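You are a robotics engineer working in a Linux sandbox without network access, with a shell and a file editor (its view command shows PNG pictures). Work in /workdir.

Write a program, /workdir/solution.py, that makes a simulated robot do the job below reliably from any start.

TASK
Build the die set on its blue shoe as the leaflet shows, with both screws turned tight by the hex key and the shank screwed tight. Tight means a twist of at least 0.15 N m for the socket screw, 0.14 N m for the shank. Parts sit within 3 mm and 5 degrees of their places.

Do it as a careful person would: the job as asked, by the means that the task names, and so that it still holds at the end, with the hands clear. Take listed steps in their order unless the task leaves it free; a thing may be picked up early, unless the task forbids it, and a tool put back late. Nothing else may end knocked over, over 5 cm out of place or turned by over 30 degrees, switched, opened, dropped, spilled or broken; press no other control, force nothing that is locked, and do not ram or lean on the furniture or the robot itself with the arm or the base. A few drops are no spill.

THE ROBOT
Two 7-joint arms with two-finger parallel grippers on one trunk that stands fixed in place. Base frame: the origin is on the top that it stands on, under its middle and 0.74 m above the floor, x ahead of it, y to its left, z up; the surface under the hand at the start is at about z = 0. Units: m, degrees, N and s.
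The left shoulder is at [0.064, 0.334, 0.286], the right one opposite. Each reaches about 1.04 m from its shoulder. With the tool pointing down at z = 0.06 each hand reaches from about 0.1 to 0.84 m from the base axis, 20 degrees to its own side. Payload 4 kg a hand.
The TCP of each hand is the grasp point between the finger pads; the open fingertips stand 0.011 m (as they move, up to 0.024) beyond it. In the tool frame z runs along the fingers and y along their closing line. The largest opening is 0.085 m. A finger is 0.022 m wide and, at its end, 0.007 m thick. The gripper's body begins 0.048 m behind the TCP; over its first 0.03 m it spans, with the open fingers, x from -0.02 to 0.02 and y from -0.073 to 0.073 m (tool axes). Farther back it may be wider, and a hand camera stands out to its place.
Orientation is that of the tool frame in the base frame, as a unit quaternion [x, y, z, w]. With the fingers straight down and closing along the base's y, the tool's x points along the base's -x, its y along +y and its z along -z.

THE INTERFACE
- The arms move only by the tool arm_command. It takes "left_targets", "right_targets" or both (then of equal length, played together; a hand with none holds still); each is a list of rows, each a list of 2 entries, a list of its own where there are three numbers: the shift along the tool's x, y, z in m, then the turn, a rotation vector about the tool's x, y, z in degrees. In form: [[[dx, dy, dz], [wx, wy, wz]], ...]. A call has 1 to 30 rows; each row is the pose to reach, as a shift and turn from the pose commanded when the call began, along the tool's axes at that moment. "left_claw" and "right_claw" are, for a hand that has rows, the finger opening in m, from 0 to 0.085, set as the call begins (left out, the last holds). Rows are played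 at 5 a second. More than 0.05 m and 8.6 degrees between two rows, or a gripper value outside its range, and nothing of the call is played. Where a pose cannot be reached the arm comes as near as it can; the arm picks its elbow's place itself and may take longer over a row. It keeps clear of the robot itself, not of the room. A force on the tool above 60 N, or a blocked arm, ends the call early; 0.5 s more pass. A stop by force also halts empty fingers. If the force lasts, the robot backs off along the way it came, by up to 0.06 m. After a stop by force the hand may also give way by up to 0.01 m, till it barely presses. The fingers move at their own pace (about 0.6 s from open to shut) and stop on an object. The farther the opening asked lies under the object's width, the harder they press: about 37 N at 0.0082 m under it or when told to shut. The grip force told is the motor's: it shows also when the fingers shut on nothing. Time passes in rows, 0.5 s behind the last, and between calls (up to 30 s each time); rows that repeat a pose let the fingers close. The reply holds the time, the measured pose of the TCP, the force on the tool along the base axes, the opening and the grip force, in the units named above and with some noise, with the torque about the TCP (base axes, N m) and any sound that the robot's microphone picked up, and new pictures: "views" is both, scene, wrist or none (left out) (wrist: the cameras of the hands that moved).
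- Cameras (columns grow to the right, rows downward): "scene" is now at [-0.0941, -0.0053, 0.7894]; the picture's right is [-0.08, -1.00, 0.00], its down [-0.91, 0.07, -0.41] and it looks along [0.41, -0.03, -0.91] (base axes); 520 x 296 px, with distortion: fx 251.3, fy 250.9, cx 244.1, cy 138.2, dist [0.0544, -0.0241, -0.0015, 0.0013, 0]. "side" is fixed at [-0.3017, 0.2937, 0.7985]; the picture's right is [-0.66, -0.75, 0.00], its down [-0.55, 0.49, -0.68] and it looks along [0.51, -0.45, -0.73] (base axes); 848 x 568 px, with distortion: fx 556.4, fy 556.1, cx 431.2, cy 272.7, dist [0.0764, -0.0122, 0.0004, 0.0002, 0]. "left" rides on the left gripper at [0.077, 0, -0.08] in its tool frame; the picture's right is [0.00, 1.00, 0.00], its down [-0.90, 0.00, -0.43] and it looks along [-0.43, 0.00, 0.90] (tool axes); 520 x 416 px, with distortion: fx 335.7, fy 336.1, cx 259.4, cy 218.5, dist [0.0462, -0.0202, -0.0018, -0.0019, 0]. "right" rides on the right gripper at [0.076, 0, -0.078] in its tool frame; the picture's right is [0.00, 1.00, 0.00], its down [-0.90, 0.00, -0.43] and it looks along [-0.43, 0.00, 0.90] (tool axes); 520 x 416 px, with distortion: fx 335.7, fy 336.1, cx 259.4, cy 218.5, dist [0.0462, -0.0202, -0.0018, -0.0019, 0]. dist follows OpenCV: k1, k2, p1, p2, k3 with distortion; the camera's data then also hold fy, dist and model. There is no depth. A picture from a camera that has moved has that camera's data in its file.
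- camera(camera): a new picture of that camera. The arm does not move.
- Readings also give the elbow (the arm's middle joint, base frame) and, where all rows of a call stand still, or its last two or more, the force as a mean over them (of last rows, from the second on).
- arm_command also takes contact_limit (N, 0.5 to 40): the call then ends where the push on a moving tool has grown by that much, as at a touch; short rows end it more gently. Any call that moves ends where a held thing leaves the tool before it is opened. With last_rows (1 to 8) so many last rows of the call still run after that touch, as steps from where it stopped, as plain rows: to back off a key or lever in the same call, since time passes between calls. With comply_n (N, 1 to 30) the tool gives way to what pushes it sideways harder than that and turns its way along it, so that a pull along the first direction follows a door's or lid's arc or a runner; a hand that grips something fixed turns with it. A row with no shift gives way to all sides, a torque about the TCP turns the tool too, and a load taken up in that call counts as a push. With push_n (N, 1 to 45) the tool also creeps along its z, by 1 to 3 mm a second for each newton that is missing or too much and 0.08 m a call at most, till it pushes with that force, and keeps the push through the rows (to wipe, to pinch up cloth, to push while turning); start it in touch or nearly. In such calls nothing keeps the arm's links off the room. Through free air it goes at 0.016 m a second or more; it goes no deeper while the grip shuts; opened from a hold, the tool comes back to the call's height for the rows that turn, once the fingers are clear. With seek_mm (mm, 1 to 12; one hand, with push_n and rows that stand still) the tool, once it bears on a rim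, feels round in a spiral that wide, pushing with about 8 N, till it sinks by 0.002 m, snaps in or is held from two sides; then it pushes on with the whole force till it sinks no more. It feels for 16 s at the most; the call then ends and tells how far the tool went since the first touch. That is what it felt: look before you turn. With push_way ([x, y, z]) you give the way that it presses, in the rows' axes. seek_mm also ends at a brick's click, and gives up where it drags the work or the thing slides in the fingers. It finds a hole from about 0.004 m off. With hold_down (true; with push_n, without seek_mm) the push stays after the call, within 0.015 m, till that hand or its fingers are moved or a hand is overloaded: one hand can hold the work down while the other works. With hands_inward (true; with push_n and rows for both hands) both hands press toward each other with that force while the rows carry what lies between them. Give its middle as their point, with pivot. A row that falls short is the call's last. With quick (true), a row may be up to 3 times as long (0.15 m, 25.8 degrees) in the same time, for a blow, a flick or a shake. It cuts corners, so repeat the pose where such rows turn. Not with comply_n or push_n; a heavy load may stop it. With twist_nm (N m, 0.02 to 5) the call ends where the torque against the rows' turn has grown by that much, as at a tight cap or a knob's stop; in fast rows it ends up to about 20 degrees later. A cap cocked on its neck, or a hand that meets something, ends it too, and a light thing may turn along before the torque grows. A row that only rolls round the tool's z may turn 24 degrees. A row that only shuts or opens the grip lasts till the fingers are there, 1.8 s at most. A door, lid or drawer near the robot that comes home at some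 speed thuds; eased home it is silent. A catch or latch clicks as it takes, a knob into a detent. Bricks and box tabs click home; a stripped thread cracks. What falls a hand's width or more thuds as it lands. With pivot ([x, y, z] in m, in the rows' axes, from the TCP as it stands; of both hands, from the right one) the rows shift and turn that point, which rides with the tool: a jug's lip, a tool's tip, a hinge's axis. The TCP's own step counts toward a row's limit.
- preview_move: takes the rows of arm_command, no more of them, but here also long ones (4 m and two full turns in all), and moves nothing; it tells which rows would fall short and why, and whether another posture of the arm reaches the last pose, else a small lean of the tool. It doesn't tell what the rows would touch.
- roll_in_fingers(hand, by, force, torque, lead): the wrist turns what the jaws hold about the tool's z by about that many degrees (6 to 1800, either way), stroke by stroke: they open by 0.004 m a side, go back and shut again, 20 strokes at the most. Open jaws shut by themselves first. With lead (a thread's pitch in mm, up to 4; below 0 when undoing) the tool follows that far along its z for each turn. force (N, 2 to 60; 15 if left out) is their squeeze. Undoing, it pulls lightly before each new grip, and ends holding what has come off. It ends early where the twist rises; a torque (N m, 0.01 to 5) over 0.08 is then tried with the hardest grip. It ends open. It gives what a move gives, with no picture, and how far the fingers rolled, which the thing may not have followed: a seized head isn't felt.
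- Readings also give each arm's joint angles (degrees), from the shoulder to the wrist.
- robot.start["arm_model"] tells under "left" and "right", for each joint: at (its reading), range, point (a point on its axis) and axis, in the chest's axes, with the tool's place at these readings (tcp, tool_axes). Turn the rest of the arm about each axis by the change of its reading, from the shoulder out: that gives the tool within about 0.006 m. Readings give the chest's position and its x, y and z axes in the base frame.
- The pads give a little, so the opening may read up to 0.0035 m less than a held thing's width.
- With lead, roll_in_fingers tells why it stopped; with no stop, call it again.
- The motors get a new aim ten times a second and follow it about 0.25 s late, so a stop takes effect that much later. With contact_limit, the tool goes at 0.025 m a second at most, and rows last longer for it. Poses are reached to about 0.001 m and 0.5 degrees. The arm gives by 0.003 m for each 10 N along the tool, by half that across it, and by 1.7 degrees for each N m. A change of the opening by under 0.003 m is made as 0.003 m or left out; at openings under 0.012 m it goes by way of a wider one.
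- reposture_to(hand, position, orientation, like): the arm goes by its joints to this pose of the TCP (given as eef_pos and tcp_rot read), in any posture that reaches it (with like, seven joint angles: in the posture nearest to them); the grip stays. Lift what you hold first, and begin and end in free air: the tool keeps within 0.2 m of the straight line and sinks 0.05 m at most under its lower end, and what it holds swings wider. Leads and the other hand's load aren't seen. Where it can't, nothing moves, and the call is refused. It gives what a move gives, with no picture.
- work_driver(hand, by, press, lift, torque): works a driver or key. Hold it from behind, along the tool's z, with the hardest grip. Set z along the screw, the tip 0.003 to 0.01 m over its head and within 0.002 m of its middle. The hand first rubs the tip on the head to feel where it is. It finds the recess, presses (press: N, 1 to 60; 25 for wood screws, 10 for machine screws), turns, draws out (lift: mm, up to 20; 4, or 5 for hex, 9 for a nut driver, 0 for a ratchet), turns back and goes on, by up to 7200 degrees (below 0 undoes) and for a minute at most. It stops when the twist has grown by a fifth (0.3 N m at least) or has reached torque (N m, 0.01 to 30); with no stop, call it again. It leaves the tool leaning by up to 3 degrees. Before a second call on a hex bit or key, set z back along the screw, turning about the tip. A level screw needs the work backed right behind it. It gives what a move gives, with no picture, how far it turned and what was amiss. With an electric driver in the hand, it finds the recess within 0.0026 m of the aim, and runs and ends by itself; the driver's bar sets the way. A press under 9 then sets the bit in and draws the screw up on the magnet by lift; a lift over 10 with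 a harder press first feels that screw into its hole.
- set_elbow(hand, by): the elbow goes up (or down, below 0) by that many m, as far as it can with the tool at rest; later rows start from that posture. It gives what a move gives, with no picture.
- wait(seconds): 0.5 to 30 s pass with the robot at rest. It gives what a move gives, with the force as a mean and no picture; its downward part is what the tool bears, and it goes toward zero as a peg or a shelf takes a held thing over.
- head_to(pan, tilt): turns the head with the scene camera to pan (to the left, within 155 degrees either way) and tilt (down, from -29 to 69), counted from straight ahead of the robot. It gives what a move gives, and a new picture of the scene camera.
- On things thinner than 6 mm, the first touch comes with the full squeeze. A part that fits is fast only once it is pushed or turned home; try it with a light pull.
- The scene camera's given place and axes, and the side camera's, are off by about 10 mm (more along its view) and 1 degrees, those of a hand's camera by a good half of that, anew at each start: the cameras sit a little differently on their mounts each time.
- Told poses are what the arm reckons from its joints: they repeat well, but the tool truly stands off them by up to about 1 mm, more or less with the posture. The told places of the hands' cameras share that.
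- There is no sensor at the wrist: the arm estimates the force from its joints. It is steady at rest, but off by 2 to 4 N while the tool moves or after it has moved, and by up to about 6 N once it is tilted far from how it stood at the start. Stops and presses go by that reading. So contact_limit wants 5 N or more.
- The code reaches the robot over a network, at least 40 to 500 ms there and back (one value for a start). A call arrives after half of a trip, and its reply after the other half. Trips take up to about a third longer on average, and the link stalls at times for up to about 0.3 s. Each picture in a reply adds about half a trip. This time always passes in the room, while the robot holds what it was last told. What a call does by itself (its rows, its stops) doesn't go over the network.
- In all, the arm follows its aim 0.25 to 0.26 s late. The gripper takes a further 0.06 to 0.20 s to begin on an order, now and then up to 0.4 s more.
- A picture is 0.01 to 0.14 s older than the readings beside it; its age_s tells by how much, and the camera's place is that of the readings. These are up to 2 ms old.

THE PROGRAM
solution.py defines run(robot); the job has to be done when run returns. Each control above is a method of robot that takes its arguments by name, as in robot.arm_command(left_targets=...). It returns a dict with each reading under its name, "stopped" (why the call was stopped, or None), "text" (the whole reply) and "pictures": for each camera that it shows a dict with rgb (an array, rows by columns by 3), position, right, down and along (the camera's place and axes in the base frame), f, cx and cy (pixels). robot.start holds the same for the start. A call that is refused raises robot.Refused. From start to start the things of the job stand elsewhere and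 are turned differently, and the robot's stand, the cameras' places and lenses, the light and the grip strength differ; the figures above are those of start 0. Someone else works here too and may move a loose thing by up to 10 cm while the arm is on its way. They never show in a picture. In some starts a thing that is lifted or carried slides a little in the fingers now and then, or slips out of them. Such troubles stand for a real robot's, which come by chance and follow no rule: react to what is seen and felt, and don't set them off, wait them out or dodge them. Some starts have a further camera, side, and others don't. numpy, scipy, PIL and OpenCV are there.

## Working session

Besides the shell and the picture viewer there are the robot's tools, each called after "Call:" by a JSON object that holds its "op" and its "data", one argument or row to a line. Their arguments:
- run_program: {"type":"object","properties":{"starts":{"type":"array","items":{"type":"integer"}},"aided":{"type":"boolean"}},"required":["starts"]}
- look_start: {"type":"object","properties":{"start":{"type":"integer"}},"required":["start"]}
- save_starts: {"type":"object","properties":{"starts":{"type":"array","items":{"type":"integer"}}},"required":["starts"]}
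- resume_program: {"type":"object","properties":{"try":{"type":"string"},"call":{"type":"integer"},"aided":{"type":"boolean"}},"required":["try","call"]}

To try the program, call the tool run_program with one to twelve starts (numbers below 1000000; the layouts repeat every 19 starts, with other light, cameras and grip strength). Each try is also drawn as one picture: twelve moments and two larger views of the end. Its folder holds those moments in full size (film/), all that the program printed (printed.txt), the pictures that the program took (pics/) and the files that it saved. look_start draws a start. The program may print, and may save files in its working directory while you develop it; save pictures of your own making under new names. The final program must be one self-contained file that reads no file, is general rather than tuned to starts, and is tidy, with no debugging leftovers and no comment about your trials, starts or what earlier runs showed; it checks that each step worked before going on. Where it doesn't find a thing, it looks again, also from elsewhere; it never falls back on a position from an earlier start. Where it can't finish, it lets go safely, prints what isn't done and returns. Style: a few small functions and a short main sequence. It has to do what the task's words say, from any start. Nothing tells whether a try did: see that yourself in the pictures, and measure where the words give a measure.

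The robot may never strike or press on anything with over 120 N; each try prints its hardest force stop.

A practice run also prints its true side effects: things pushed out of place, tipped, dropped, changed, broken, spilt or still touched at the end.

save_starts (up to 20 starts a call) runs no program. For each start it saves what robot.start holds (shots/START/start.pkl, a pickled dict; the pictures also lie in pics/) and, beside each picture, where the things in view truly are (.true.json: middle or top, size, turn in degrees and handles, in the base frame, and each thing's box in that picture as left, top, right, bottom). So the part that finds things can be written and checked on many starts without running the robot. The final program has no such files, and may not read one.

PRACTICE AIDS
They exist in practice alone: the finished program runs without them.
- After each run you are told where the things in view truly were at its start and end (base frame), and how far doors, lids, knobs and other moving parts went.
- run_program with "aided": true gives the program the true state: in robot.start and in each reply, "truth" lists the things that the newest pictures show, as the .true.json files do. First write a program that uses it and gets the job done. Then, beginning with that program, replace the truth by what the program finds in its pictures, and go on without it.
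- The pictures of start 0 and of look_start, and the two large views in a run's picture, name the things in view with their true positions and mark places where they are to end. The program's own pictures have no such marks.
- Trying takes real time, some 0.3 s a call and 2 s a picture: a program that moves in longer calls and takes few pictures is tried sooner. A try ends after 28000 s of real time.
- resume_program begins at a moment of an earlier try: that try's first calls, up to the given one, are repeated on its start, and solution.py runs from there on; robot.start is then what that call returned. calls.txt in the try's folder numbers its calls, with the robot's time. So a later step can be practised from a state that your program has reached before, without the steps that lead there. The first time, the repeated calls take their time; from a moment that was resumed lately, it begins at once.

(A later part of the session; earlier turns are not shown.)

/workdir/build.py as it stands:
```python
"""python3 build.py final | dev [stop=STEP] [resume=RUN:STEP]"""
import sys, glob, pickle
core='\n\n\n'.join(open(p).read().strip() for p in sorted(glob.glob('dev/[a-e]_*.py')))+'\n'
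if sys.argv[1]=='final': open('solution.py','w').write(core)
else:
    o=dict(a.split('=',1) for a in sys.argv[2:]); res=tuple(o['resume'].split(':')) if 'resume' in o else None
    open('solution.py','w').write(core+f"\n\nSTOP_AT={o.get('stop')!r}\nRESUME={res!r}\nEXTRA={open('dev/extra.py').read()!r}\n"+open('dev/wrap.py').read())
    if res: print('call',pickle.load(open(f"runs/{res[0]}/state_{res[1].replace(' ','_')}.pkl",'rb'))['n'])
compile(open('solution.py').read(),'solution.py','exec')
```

```bash
cd /workdir; cat dev/d_bench.py | head -c 29000
```

```text
# ---------------------------------------------------------------- the bench

HEAD_POST = [rod(104, 0, 80), slab(180, 60, 78, 110, 8, at=(-20, 0)),
             link(np.array([0.03, 0, 0.1]), np.array([-0.09, 0, 0.8]), 0.028)]
# From the shoe as it stands at first: the wall, the shelf on it, and the tins and cartons under that.
BACK = [slab(3000, 100, 0, 2000, at=(0, 520)), slab(3000, 200, 725, 1000, at=(0, 380)),
        slab(3000, 150, 0, 210, at=(0, 395))]
ANYTHING = slab(1100, 560, 0, 125, at=(0, -50))
RACKS = {"thin pillar": [slab(150, 36, 0, 23, at=(56, 0)), slab(196, 24, 0, 8, at=(56, 0))],
         "hex key": [slab(130, 36, 0, 34, at=(-36, 0)), slab(176, 24, 0, 8, at=(-36, 0))]}
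STOCK = ["hex key", "spring", "spring", "stripper plate", "top plate", "die block", "thick pillar", "thin pillar",
         "shank", "screw", "screw", "punch", "bush"]


class Bench:
    """What is known of the things on the bench, and the two arms that work at it."""

    def __init__(self, robot):
        self.robot, self.arms = robot, [Arm(robot, "left"), Arm(robot, "right")]
        self.fixed, self.racks = list(HEAD_POST), {}
        self.loose, self.die, self.glimpses = [], [], []
        self.frame = self.leaflet = self.stand = self.handled = None
        self.working = self.arms[0]

    @property
    def idle(self):
        return self.arms[self.working is self.arms[0]]

    def solids(self, *but):
        things = [thing for thing in self.loose + self.die if thing not in but]
        return self.fixed + sum(self.racks.values(), []) + [solid for thing in things for solid in thing.solids]

    def obstacles(self, arm, *but):
        """What is in an arm's way once it is the working one."""
        other, pose = (self.idle, self.idle.pose) if arm is self.working else (self.working, self.working.home)
        return self.solids(*but) + other.solids(pose, other.posture(pose)[1])

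    def view(self, camera, picture=None):
        picture = picture or self.robot.camera(camera=camera)["pictures"][camera]
        blockers = [solid for arm in self.arms for solid in arm.solids(arm.pose, arm.elbow)]
        for arm in self.arms:
            if arm.name == camera:
                return View(picture, blockers, arm.pose @ arm.camera, arm.mount)
        return View(picture, blockers, camera_pose(picture))

    def try_to_go(self, arm, goal):
        self.use(arm)
        return arm.is_at(goal, 0.001) or arm.travel(goal, self.obstacles(arm))

    def go(self, arm, goal):
        if not self.try_to_go(arm, goal):
            raise Trouble(f"the {arm.name} arm has no clear way")

    def use(self, arm):
        """Sends the other arm home."""
        if self.working is not arm:
            self.go(self.working, self.working.home)
            self.working = arm

    def send_idle(self, goals):
        """Brings the idle arm to the first of the goals that it can reach, clear of the working hand as that turns."""
        arm = self.working
        solids = self.solids() + arm.solids(arm.pose, arm.elbow) + placed(arm.pose, [rod(280, -170, 0)])
        if not any(room(self.idle, goal, 0, OPEN, solids) > 0.003 and self.idle.travel(goal, solids) for goal in goals):
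            raise Trouble(f"the {self.idle.name} arm has no clear way")

    def dismiss_idle(self):
        if not self.idle.is_at(self.idle.home, 0.01):
            self.send_idle([self.idle.home])


def find_bearings(bench):
    """Finds the shoe with the head camera: the bench is laid out square to it."""
    area, view = Area(shift(0.05, -0.5), (300, 500)), bench.view("scene", bench.robot.start["pictures"]["scene"])
    for pan in (0, 25, -25, None):
        shoe = find("shoe", [view], [], area)
        if shoe:
            bench.frame = shoe.pose @ turn(z=0 if shoe.pose[0, 1] > 0 else 180)
            bench.fixed += placed(bench.frame, BACK)
            return
        if pan is not None:
            view = bench.view("scene", bench.robot.head_to(pan=pan, tilt=60)["pictures"]["scene"])
    raise Trouble("the shoe was not found")


def spread_arms(bench):
    """Gives each arm a home out to its side, as far as the wall allows, and sends it there. An arm near the wall
    is not to wind its wrist far, for it would then swing its elbow out."""
    solids = bench.fixed + placed(bench.frame, [ANYTHING, slab(1100, 200, 0, 265, at=(0, 385))])
    for arm in sorted(bench.arms, key=lambda arm: -abs(arm.pose[1, 3])):
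        if distance(arm.shoulder, placed(bench.frame, BACK[:1])) < 0.5:
            arm.winding = 130
        bearing, *_, spin = arm.polar(arm.pose @ turn(z=0.6 * arm.wound))
        arm.move(arm.unpolar(bearing, 0.38, 0.32, spin=spin), OPEN)
        arm.raise_elbow()
        arm.face_front()
        if not any(arm.travel(arm.unpolar(bearing * arm.side, 0.38, 0.32), solids)
                   for bearing in (70, 45, 20, 0, -10, -20, -30)):
            raise Trouble(f"the {arm.name} arm has no room")
        arm.home = arm.pose


def find_leaflet(bench):
    bench.leaflet = Thing("leaflet", bench.frame @ shift(y=0.29))
    reply = bench.robot.head_to(pan=heading(bench.leaflet.middle), tilt=55)
    fit_leaflet(bench.leaflet, [bench.view("scene", reply["pictures"]["scene"])], 0.14, 12)


def sweep(bench, arm, offset):
    """Pictures from above of all that lies on an arm's side of the bench."""
    poses, rings = [], [(0.36, 0.26, 0, -20), (0.32, 0.27)]
    for bearing in (40, 5, -30, -60, -85):
        poses += [arm.unpolar((bearing + offset) * arm.side, *ring) for ring in rings]
        rings.reverse()
    if arm.mount is None:
        place = (*bench.frame[:2, 3], 0.17)
        poses += [downward(place, heading(place - arm.shoulder) + spin * arm.side, pitch)
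                  for spin, pitch in ((95, -12), (0, 0), (-95, 0))]
    bench.use(arm)
    arm.fingers(OPEN)
    views = [bench.view(arm.name) for pose in poses if bench.try_to_go(arm, pose)]
    if arm.mount is None:
        arm.mount = calibrate(views)
    return views


def look_again(bench, flat, views):
    """Looks closely round the place where a thing was last handled, for it may have fallen on others there.
    Tells that thing or the one found flat on the bench, whichever the views show more plainly."""
    place = bench.handled.middle * [1, 1, 0] + UP * 0.04
    posts = [(arm, downward(place, heading(place - arm.shoulder) + spin, -15) @ shift(z=-0.16))
             for arm in (bench.working, bench.idle) for spin in (100, 0, -100, 50, -50)]
    close = list(islice((bench.view(arm.name) for arm, pose in posts if bench.try_to_go(arm, pose)), 3))
    fixed = bench.solids(*bench.loose, *bench.die)
    fallen = len(close) > 1 and find_fallen(bench.handled.kind, close, bench.loose + bench.die, fixed, place)
    plain = [refine([thing], views + close, bench.solids(), 0.001, 1) if thing else 0 for thing in (flat, fallen)]
    return fallen if plain[1] > max(plain[0] - 0.02, 0.17) else flat


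def take_stock(bench, views):
    """Brings what is known of the things up to date with the views; tells the kinds that are missing."""
    area = Area(bench.frame @ shift(-0.58, -0.34), (580, 295))
    if not bench.die or not shows(views, bench.die, bench.solids(*bench.die)):
        shoe = find("shoe", views, bench.fixed, area)
        if not shoe:
            return ["shoe"]
        step = shoe.pose @ inv(bench.die[0].pose) if bench.die else None
        bench.die = [shoe] + [Thing(thing.kind, step @ thing.pose) for thing in bench.die[1:]]
    bench.loose = [thing for thing in bench.loose if shows(views, [thing], bench.solids(thing))]
    missing = []
    for kind, count in Counter(STOCK).items():
        for _ in range(count - sum(thing.kind == kind for thing in bench.loose + bench.die)):
            thing = find(kind, views, bench.solids(), area)
            if bench.handled and bench.handled.kind == kind:
                thing = look_again(bench, thing, views)
            if not thing:
                missing.append(kind)
                continue
            bench.loose.append(thing)
            if kind in RACKS and kind not in bench.racks and thing.upright:
                bench.racks[kind] = placed(shift(*thing.pose[:2, 3]) @ turn(*rotvec(bench.frame)), RACKS[kind])
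    return missing


def survey(bench):
    """Looks the bench over, and again from elsewhere while something is missing."""
    views, bench.glimpses, fixed = bench.glimpses, [], bench.fixed
    for offset in (0, -15):
        if not bench.die:
            unsure = placed(bench.leaflet.pose @ shift(0, -0.02, 0.01), bench.leaflet.shape.solids)
            bench.fixed = fixed + unsure + placed(bench.frame, [ANYTHING])
        for arm in sorted(bench.arms, key=lambda arm: arm is not bench.working):
            views += sweep(bench, arm, offset)
        if not bench.die:
            fit_leaflet(bench.leaflet, views, 0.04, 4)
            fixed = fixed + [solid._replace(half=solid.half + [0.01, 0.002, 0]) for solid in bench.leaflet.solids]
        bench.fixed = fixed
        if not take_stock(bench, views):
            return


# ---------------------------------------------------------------- taking and setting down

# Where a thing is held: how far up its axis, how wide it is there, and how far the fingers reach below that (mm).
HOLDS = {"die block": (8, 48, 6), "bush": (12, 20, 4.5), "stripper plate": (6, 48, 4.5), "screw": (42, 13, 5.5),
         "thin pillar": (85, 16, 10), "thick pillar": (85, 20, 10), "spring": (38, 30, 10), "top plate": (6, 40, 4.5),
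         "punch": (51, 16, 8), "shank": (43, 20, 14), "hex key": (108, 16, 20)}
ON_SHAFT, LEANING = (64, 6.3), (-20, -30, -40, 40, 50, 60)
PLAY, LIFT, HOVER, STAND_DEPTH = 0.009, 0.045, 0.012, 0.029
Grasp = namedtuple("Grasp", "pick grip hold width bother")
Plan = namedtuple("Plan", "arm grasp opening goal")


def closings(thing, anyhow):
    """How the fingers can close on a thing: the height on its axis and the width there (mm), and the tool's yaw."""
    height, width = ON_SHAFT if thing.kind == "hex key" and thing.lying else HOLDS[thing.kind][:2]
    if not thing.lying and not thing.shape.symmetry:
        return [(height, width, yaw) for yaw in range(0, 360, 15)]
    ways, length = [(height, width, 0)] + [(height, 60, 90)] * (width == 48), thing.height / MM
    if anyhow and thing.lying:
        ways += [(length / 2, length, 90)] * int(length < 70)
        for height in (0.55 * length, 0.2 * length):
            body = min(thing.shape.solids, key=lambda solid: distance(UP * height * MM, [solid]))
            ways.append((height, 2 * body.half[1] / MM, 0))
    along = heading(thing.pose[:, 2 if thing.lying else 0])
    return [(height, width, along + yaw + flip) for height, width, yaw in ways for flip in (0, 180)]


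def grasps(thing, pitches, anyhow):
    """Tool poses with the lowest corner of the pads just under a hold, or less far if the thing lies on others.
    A rod that is only to be got out of a tight place may also be taken askew, so that the closing fingers turn it,
    or with the hand leaning to one side."""
    twists = list(product((0, 20, -20), (0, 10, -10))) if anyhow and thing.lying else [(0, 0)]
    lean, depths = swing(UP, thing.pose[:3, 2] if thing.upright else UP), range(1 + thing.perched)
    for (height, width, yaw), pitch, (skew, roll), shallow in product(closings(thing, anyhow), pitches, twists, depths):
        point, corner = apply(thing.pose, UP * height * MM), [-0.011 * np.sign(pitch), 0, fingertip(width * MM)]
        under = min(HOLDS[thing.kind][2] * MM, point[2] - 0.0005 - 0.00025 * abs(roll))
        under = min(under / 2, 0.4 * width * MM) if shallow else under
        hand = (shift(*point) @ lean @ turn(z=yaw) @ shift(corner[0] * np.cos(np.radians(2 * pitch)), 0, -under)
                @ turn(x=180 + roll) @ turn(y=pitch) @ shift(*np.negative(corner)))
        pose = thing.pose if thing.pose[2, 2] > -0.9 else shift(*thing.pose[:3, 3]) @ turn(z=yaw + 90) @ turn(x=180)
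        unusual = width != HOLDS[thing.kind][1]
        bother = abs(skew) / 2 + abs(roll) * (4 if width < 12 else 1) + 5 * unusual + 15 * shallow
        if not (roll and width > 25):
            pick = shift(*point) @ turn(z=skew) @ shift(*-point) @ hand
            yield Grasp(pick, inv(hand) @ pose, height * MM, width * MM, bother)


def span(thing, grasp):
    """How wide the fingers have to be to come down round a thing."""
    points = np.concatenate([skin(solid, 0.004) for solid in thing.solids])
    own = apply(inv(grasp.pick), points - np.outer([0, 0.005, 0.01, 0.02], UP)[:, None])
    between = (abs(own[..., 0]) < 0.013) & (own[..., 2] < fingertip(grasp.width) + 0.002)
    return 2 * abs(own[..., 1][between]).max(initial=grasp.width / 2)


def awkwardness(arm, pose):
    """Leaning is awkward, most of all with the camera low; so are a wound wrist and a long or short reach.
    After a mishap chance has a say, so that another way is tried."""
    lean, (_, reach, *_, spin) = np.degrees(np.arcsin(pose[2, 0])), arm.polar(pose)
    return (lean ** 2 / (40 if lean > 0 else 20) + abs(spin) / 10 + 60 * abs(reach - 0.42) + 300 * max(reach - 0.6, 0)
            + 8 * max(arm.retries - 1, 0) * CHANCE.random())


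def room(arm, pose, rise, opening, solids):
    """How much room the hand has at a pose and straight above it; none if the arm cannot be there."""
    poses = line(shift(z=rise + 0.01) @ pose, pose, 0.015)
    if min(arm.slack(pose), arm.slack(poses[0])) < 2:
        return 0.0
    return arm.clearance(poses, outline(opening), solids)


def plans(bench, thing, goals, rise, pitches, anyhow=False):
    """The ways to take a thing and bring it, from rise above, down to one of the goals; the easiest first."""
    def cost(arm, grasp):
        lean = np.degrees(np.arcsin((goals[0] @ inv(grasp.grip))[2, 0]))
        return (awkwardness(arm, grasp.pick) + lean ** 2 / (40 if lean > 0 else 10) + grasp.bother
                + 10 * (arm is not bench.working))

    picks = [(arm, grasp) for grasp in grasps(thing, pitches, anyhow) for arm in bench.arms
             if (goals[0] @ inv(grasp.grip))[2, 2] < -0.2 and arm.slack(grasp.pick) > 2]
    picks.sort(key=lambda pick: cost(*pick))
    solids, measured = {arm: bench.obstacles(arm, thing) for arm in bench.arms}, {}
    for (least, most), (index, (arm, grasp)) in product([(0.006, 9), (0.002, 0.006), (-9, 0.002)], enumerate(picks)):
        if index not in measured:
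            opening = span(thing, grasp) + PLAY - 0.003 * anyhow
            measured[index] = opening, room(arm, grasp.pick, LIFT, opening, solids[arm])
        opening, free = measured[index]
        if free < 0.0005 or not least < free - grasp.bother / 5 * MM <= most:
            continue
        for goal in sorted(goals, key=lambda goal: awkwardness(arm, goal @ inv(grasp.grip))):
            place = goal @ inv(grasp.grip)
            if room(arm, place, rise, grasp.width + PLAY, solids[arm]) > 0.001:
                load = outline(grasp.width, placed(grasp.grip, thing.shape.solids))
                carry = arm.route(shift(z=LIFT) @ grasp.pick, shift(z=rise) @ place, load, solids[arm])
                if carry:
                    yield Plan(arm, grasp, opening, goal), carry + [place]
                    break


def choose(bench, *task):
    """The easiest plan that the robot can follow, or None."""
    for plan, carry in islice(plans(bench, *task), 25):
        arm, pick = plan.arm, plan.grasp.pick
        bench.use(arm)
        way = arm.route(arm.pose, shift(z=LIFT) @ pick, outline(plan.opening), bench.obstacles(arm))
        if way and arm.can_follow(way + [pick], carry):
            return plan
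    return None


def close_on(arm, pick, width, kind):
    """Comes down from over a thing and grips it; for a thin one the fingertips go right down to the bench."""
    opening = arm.opening
    arm.move(shift(z=LIFT * 0.8) @ pick)
    if arm.feel(shift(z=-0.0025 * (width < 0.012)) @ pick, 9) and arm.pose[2, 3] > pick[2, 3] + 0.0025:
        raise Trouble(f"the fingers met something on their way to the {kind}")
    arm.fingers(0)
    if not max(width - 0.004, 0.003) < arm.opening < opening - 0.004:
        raise Trouble(f"the fingers missed the {kind}")


def take(bench, thing, plan):
    arm, grasp, before = plan.arm, plan.grasp, thing.pose
    arm.fingers(plan.opening)
    bench.go(arm, shift(z=LIFT) @ grasp.pick)
    bench.loose.remove(thing)
    bench.handled, views = thing, [bench.view(arm.name)]
    shown, pick = shows(views, [thing], bench.solids()), thing.pose @ inv(before) @ grasp.pick
    if not shown or room(arm, pick, LIFT, plan.opening, bench.obstacles(arm)) < -0.003:
        bench.glimpses = views
        raise Trouble(f"the {thing.kind} is not where it was")
    if thing.kind == "hex key" and thing.upright:
        place = (thing.pose if bench.stand is None else bench.stand)[:3, 3]
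        bench.stand = shift(*place) @ turn(z=heading(thing.pose[:, 0]))
    close_on(arm, pick, grasp.width, thing.kind)
    miss = inv(arm.pose) @ pick
    arm.load, arm.hold = thing, grasp.hold
    arm.grip = shift(*miss[:3, 3] * [1, 0, 1]) @ turn(y=rotvec(miss)[1]) @ grasp.grip
    arm.move(shift(z=LIFT) @ arm.pose, step=0.015)


def let_go(arm, rise=LIFT):
    """Opens the fingers and lifts them; from under the key's handle they first draw back."""
    back = 0.04 * (arm.load is not None and arm.load.kind == "hex key" and not by_handle(arm))
    arm.load = None
    arm.fingers(arm.opening + PLAY)
    if back:
        arm.move(arm.pose @ shift(z=-back), step=0.02)
    arm.move(shift(z=rise) @ arm.pose, step=0.02)


def by_handle(arm):
    """Whether the hand holds the key by its handle, which hides the shaft from that hand's camera."""
    return arm.load.kind == "hex key" and arm.hold > 0.1


def check_grip(arm, views):
    """Corrects the grip if the views show that the load has slid or swung in the fingers."""
    pads = shift(*apply(arm.load.pose, UP * arm.hold)) @ turn(z=heading(arm.pose[:, 1]) - 90)
    held, slid = copies([arm.load] * 2)
    freedom, gain, least = ((1, 0, 1, 1, 1, 0), 0.02, 0.1) if by_handle(arm) else ((0, 0, 1, 0, 1, 0), 0.06, 0.18)
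    far, near = fit([slid], views, [], pads, freedom, 0.01, 12), fit([held], views, [], pads, freedom, 0.001, 1)
    if far > max(near + gain, least):
        arm.load.pose = slid.pose
    elif by_handle(arm):
        arm.load.pose = held.pose
    arm.grip = inv(arm.pose) @ arm.load.pose


def bring(bench, arm, goals, rise):
    """Brings the load to that height over the first of the goals that it can be put at; tells which."""
    for goal in goals:
        pose = goal @ inv(arm.grip)
        if (room(arm, pose, rise, arm.opening + PLAY, bench.obstacles(arm)) > 0
                and bench.try_to_go(arm, shift(z=rise) @ pose)):
            return goal
    raise Trouble(f"the {arm.load.kind} cannot be brought to its place")


def easiest(arm, goals):
    return sorted(goals, key=lambda goal: awkwardness(arm, goal @ inv(arm.grip)))


def hover(bench, arm, goal, height):
    """Brings the load to that height over a goal, and tells the view from there. That shows how the load sits in
    the fingers, but for a screw or the key, which it sees end on or hidden."""
    bench.go(arm, shift(z=height) @ goal @ inv(arm.grip))
    view = bench.view(arm.name)
    if arm.load.kind not in ("screw", "hex key"):
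        check_grip(arm, [view])
    return view


def line_up(bench, arm, seat, height):
    """Brings the load over a seat (a pose in the shoe's frame) and tells where that truly is, by a look at the shoe
    from there or, if the load hides it, from beside."""
    for aside in (0, 0.06, -0.06):
        goal = shift(*arm.pose[:3, 1] * aside) @ bench.die[0].pose @ seat
        view = hover(bench, arm, goal, height + HOVER)
        if shows([view], bench.die, bench.solids(*bench.die) + arm.load.solids):
            goal = bench.die[0].pose @ seat
            if aside:
                bench.go(arm, shift(z=height + HOVER) @ goal @ inv(arm.grip))
            return goal
    raise Trouble("the shoe is not where it was")


def post_idle_arm(bench):
    """Brings the idle arm from its home to where its camera sees the die from the side."""
    idle, middle = bench.idle, apply(bench.die[0].pose, UP * 0.1)
    if idle.is_at(idle.home, 0.01):
        posts = [downward(middle, yaw, pitch) @ shift(z=-back)
                 for yaw, pitch, back in product(range(0, 360, 15), (65, -35), (0.2, 0.25, 0.3))]
        bench.send_idle(sorted(posts, key=lambda post: 300 * norm(post[:3, 3] - middle) - idle.slack(post)))


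def line_up_key(bench, arm, seat):
    """Lines the key up with a seat on the die. On the way the idle arm looks at it from the side, before and after
    a quarter turn, to measure how it sits in the fingers; and so again as long as it is found to have slid."""
    for _ in range(6):
        bench.go(arm, shift(z=HOVER) @ bench.die[0].pose @ seat @ turn(z=-90) @ inv(arm.grip))
        post_idle_arm(bench)
        first, turned, tip = bench.view(bench.idle.name), arm.pose, arm.grip[:3, 3]
        goal = line_up(bench, arm, seat, 0)
        second, die = bench.view(bench.idle.name), copies(bench.die)
        refine(die, [second], bench.solids(*bench.die) + arm.load.solids)
        agree = bench.die[0].pose @ inv(die[0].pose)
        first.carry(arm.pose @ inv(turned) @ agree)
        second.carry(agree)
        check_grip(arm, [first, second])
        if norm(arm.grip[:3, 3] - tip) < 0.0017:
            break
    return goal


def sink(arm, goal, depth, free, firm=False, seek=False):
    """Lowers the load into a guide of that depth till it is free above the goal; backs out if it does not get there."""
    def left():
        return arm.load.pose[2, 3] - goal[2, 3]

    def tool(height):
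        return shift(z=height) @ goal @ inv(arm.grip)

    arm.move(tool(depth + 0.005), step=0.005)
    arm.feel(tool(free or -0.003), 8, 0.004)
    if seek and left() > depth - 0.0015:
        arm.push(12, seek_mm=3)
    if free + 0.0015 < left() < depth - 0.0015:
        arm.feel(shift(z=free - left() - 0.003) @ arm.pose, 30 if firm else 12, 0.003)
    if left() < free + 0.003:
        return True
    arm.move(shift(z=depth + HOVER - left()) @ arm.pose, step=0.01)
    return False


def scatter(count):
    """A shift that spirals outward with the count, to try beside a place that was missed."""
    return turn(z=137.5 * count) @ shift(0.0006 * np.sqrt(max(count, 0))) @ turn(z=-137.5 * count)


def lower(bench, arm, goal):
    """Lowers the load from just over a goal till it bears, and lets go."""
    thing = arm.load
    arm.feel(shift(z=-0.002) @ goal @ inv(arm.grip), 7, 0.003)
    thing.pose = shift(*thing.pose[:2, 3], goal[2, 3]) @ turn(*rotvec(goal))
    bench.loose.append(thing)
    let_go(arm)


def stow_key(bench, arm):
    for attempt in range(6):
        stand, rise = bench.stand @ scatter(2 * attempt - 1), STAND_DEPTH + HOVER
        if by_handle(arm):
            over = shift(*apply(bench.die[0].pose, UP * 0.065))
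            line_up_key(bench, arm, inv(bench.die[0].pose) @ over @ turn(z=45 - arm.polar(over @ inv(arm.grip))[5]))
            if not bench.try_to_go(arm, shift(z=rise) @ stand @ inv(arm.grip)):
                bench.dismiss_idle()
        goal = bring(bench, arm, [stand @ turn(z=yaw) for yaw in (0, 20, -20, 180, 160, -160)], rise)
        hover(bench, arm, goal, rise)
        if sink(arm, goal, STAND_DEPTH, 0.012):
            return lower(bench, arm, goal)
    raise Trouble("the hex key does not go into its stand")


def set_down(bench, arm, goal):
    hover(bench, arm, goal, LIFT)
    lower(bench, arm, goal)


def open_places(bench, thing, tilt):
    """Poses for a thing with that tilt at a few open places on the bench, the roomiest and nearest first."""
    grid = apply(bench.frame, list(product(np.arange(-0.36, 0.37, 0.02), np.arange(-0.18, 0.15, 0.02), [0.01])))
    free = np.minimum(distance(grid, bench.solids(thing) + [arm.base for arm in bench.arms]), 0.11)
    reach = np.min([norm((grid - arm.shoulder)[:, :2], axis=1) for arm in bench.arms], axis=0)
    worth = np.where((free > 0.05) & (reach > 0.28), free - 0.08 * norm(grid - thing.middle, axis=1), -1)
    spots = [thing.middle]
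    for index in np.argsort(-worth):
        if worth[index] > -1 and len(spots) < 7 and norm(grid[index] - spots, axis=1).min() > 0.06:
            spots.append(grid[index])
    return [[resting(thing.kind, spot, yaw, tilt).pose for yaw in range(0, 360, 30)] for spot in spots[1:]]


def take_for(bench, thing, goals, rise, pitches):
    """Takes a thing so that it can be brought down to one of the goals, if need be by way of an open place."""
    plan, start = choose(bench, thing, goals, rise, pitches), thing.pose
    for poses in [] if plan or thing.kind == "hex key" and thing.upright else open_places(bench, thing, thing.rest):
        stops = []
        for thing.pose in poses:
            stops += [thing.pose for _ in islice(plans(bench, thing, goals, rise, pitches), 2, 3)]
        thing.pose = start
        detour = stops and choose(bench, thing, stops, LIFT, range(-40, 61, 10), True)
        if detour:
            take(bench, thing, detour)
            set_down(bench, detour.arm, detour.goal)
            plan = choose(bench, thing, goals, rise, pitches)
            break
    if not plan:
        raise Trouble(f"the {thing.kind} cannot be reached")
    take(bench, thing, plan)
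    return plan


def pick_out(bench, kind):
    """A loose thing of that kind: one that has fallen on others, or else the one with the most room round it."""
    things = [thing for thing in bench.loose if thing.kind == kind]
    if not things:
        raise Trouble(f"the {kind} was not found")
    return max(things, key=lambda thing: thing.perched + distance(thing.middle, bench.solids(thing)))


def pick_up_key(bench):
    """Puts the key back in its stand if it lies on the bench."""
    key = pick_out(bench, "hex key")
    if key.lying:
        plan = take_for(bench, key, [bench.stand, bench.stand @ turn(z=180)], LIFT, LEANING)
        bench.stand = plan.goal
        stow_key(bench, plan.arm)


def fetch(bench, kind, goals, rise):
    """Takes a thing of that kind for one of the goals, and tells the plan. What stands on its head is laid down first.
    Of what lies on its side, thin pins go in from a leaning hand; the rest is stood up first."""
    thing = pick_out(bench, kind)
    if not thing.upright and not thing.lying:
        plan = take_for(bench, thing, sum(open_places(bench, thing, 86), []), LIFT, LEANING)
        set_down(bench, plan.arm, plan.goal)
    if thing.lying and kind in ("screw", "punch"):
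        return take_for(bench, thing, goals, rise, LEANING)
    if thing.lying:
        plan = take_for(bench, thing, sum(open_places(bench, thing, 0), []), LIFT, LEANING)
        set_down(bench, plan.arm, plan.goal)
    return take_for(bench, thing, goals, rise, (0,) if kind in ("hex key", "shank") else (0, 15, -15, 30, -30, 40))
```

```bash
cd /workdir; cat dev/d_bench.py | tail -c +29001
```

```text
(no output)
```

```bash
cd /workdir; python3 build.py final; python3 unused.py; awk 'length>120' solution.py; md5sum solution.py; cp solution.py final_a.py
```

```text
unused run
150 [(26, 'plans'), (25, 'find_fallen'), (23, 'take_stock'), (23, 'fit'), (23, 'calibrate'), (20, 'candidates'), (18, 'take_for'), (18, 'take'), (18, 'sink'), (18, 'grasps'), (18, 'fit_part'), (17, 'turn_key')]
3f0bfa3e17d48466203d5752bd1b11b4  solution.py
```

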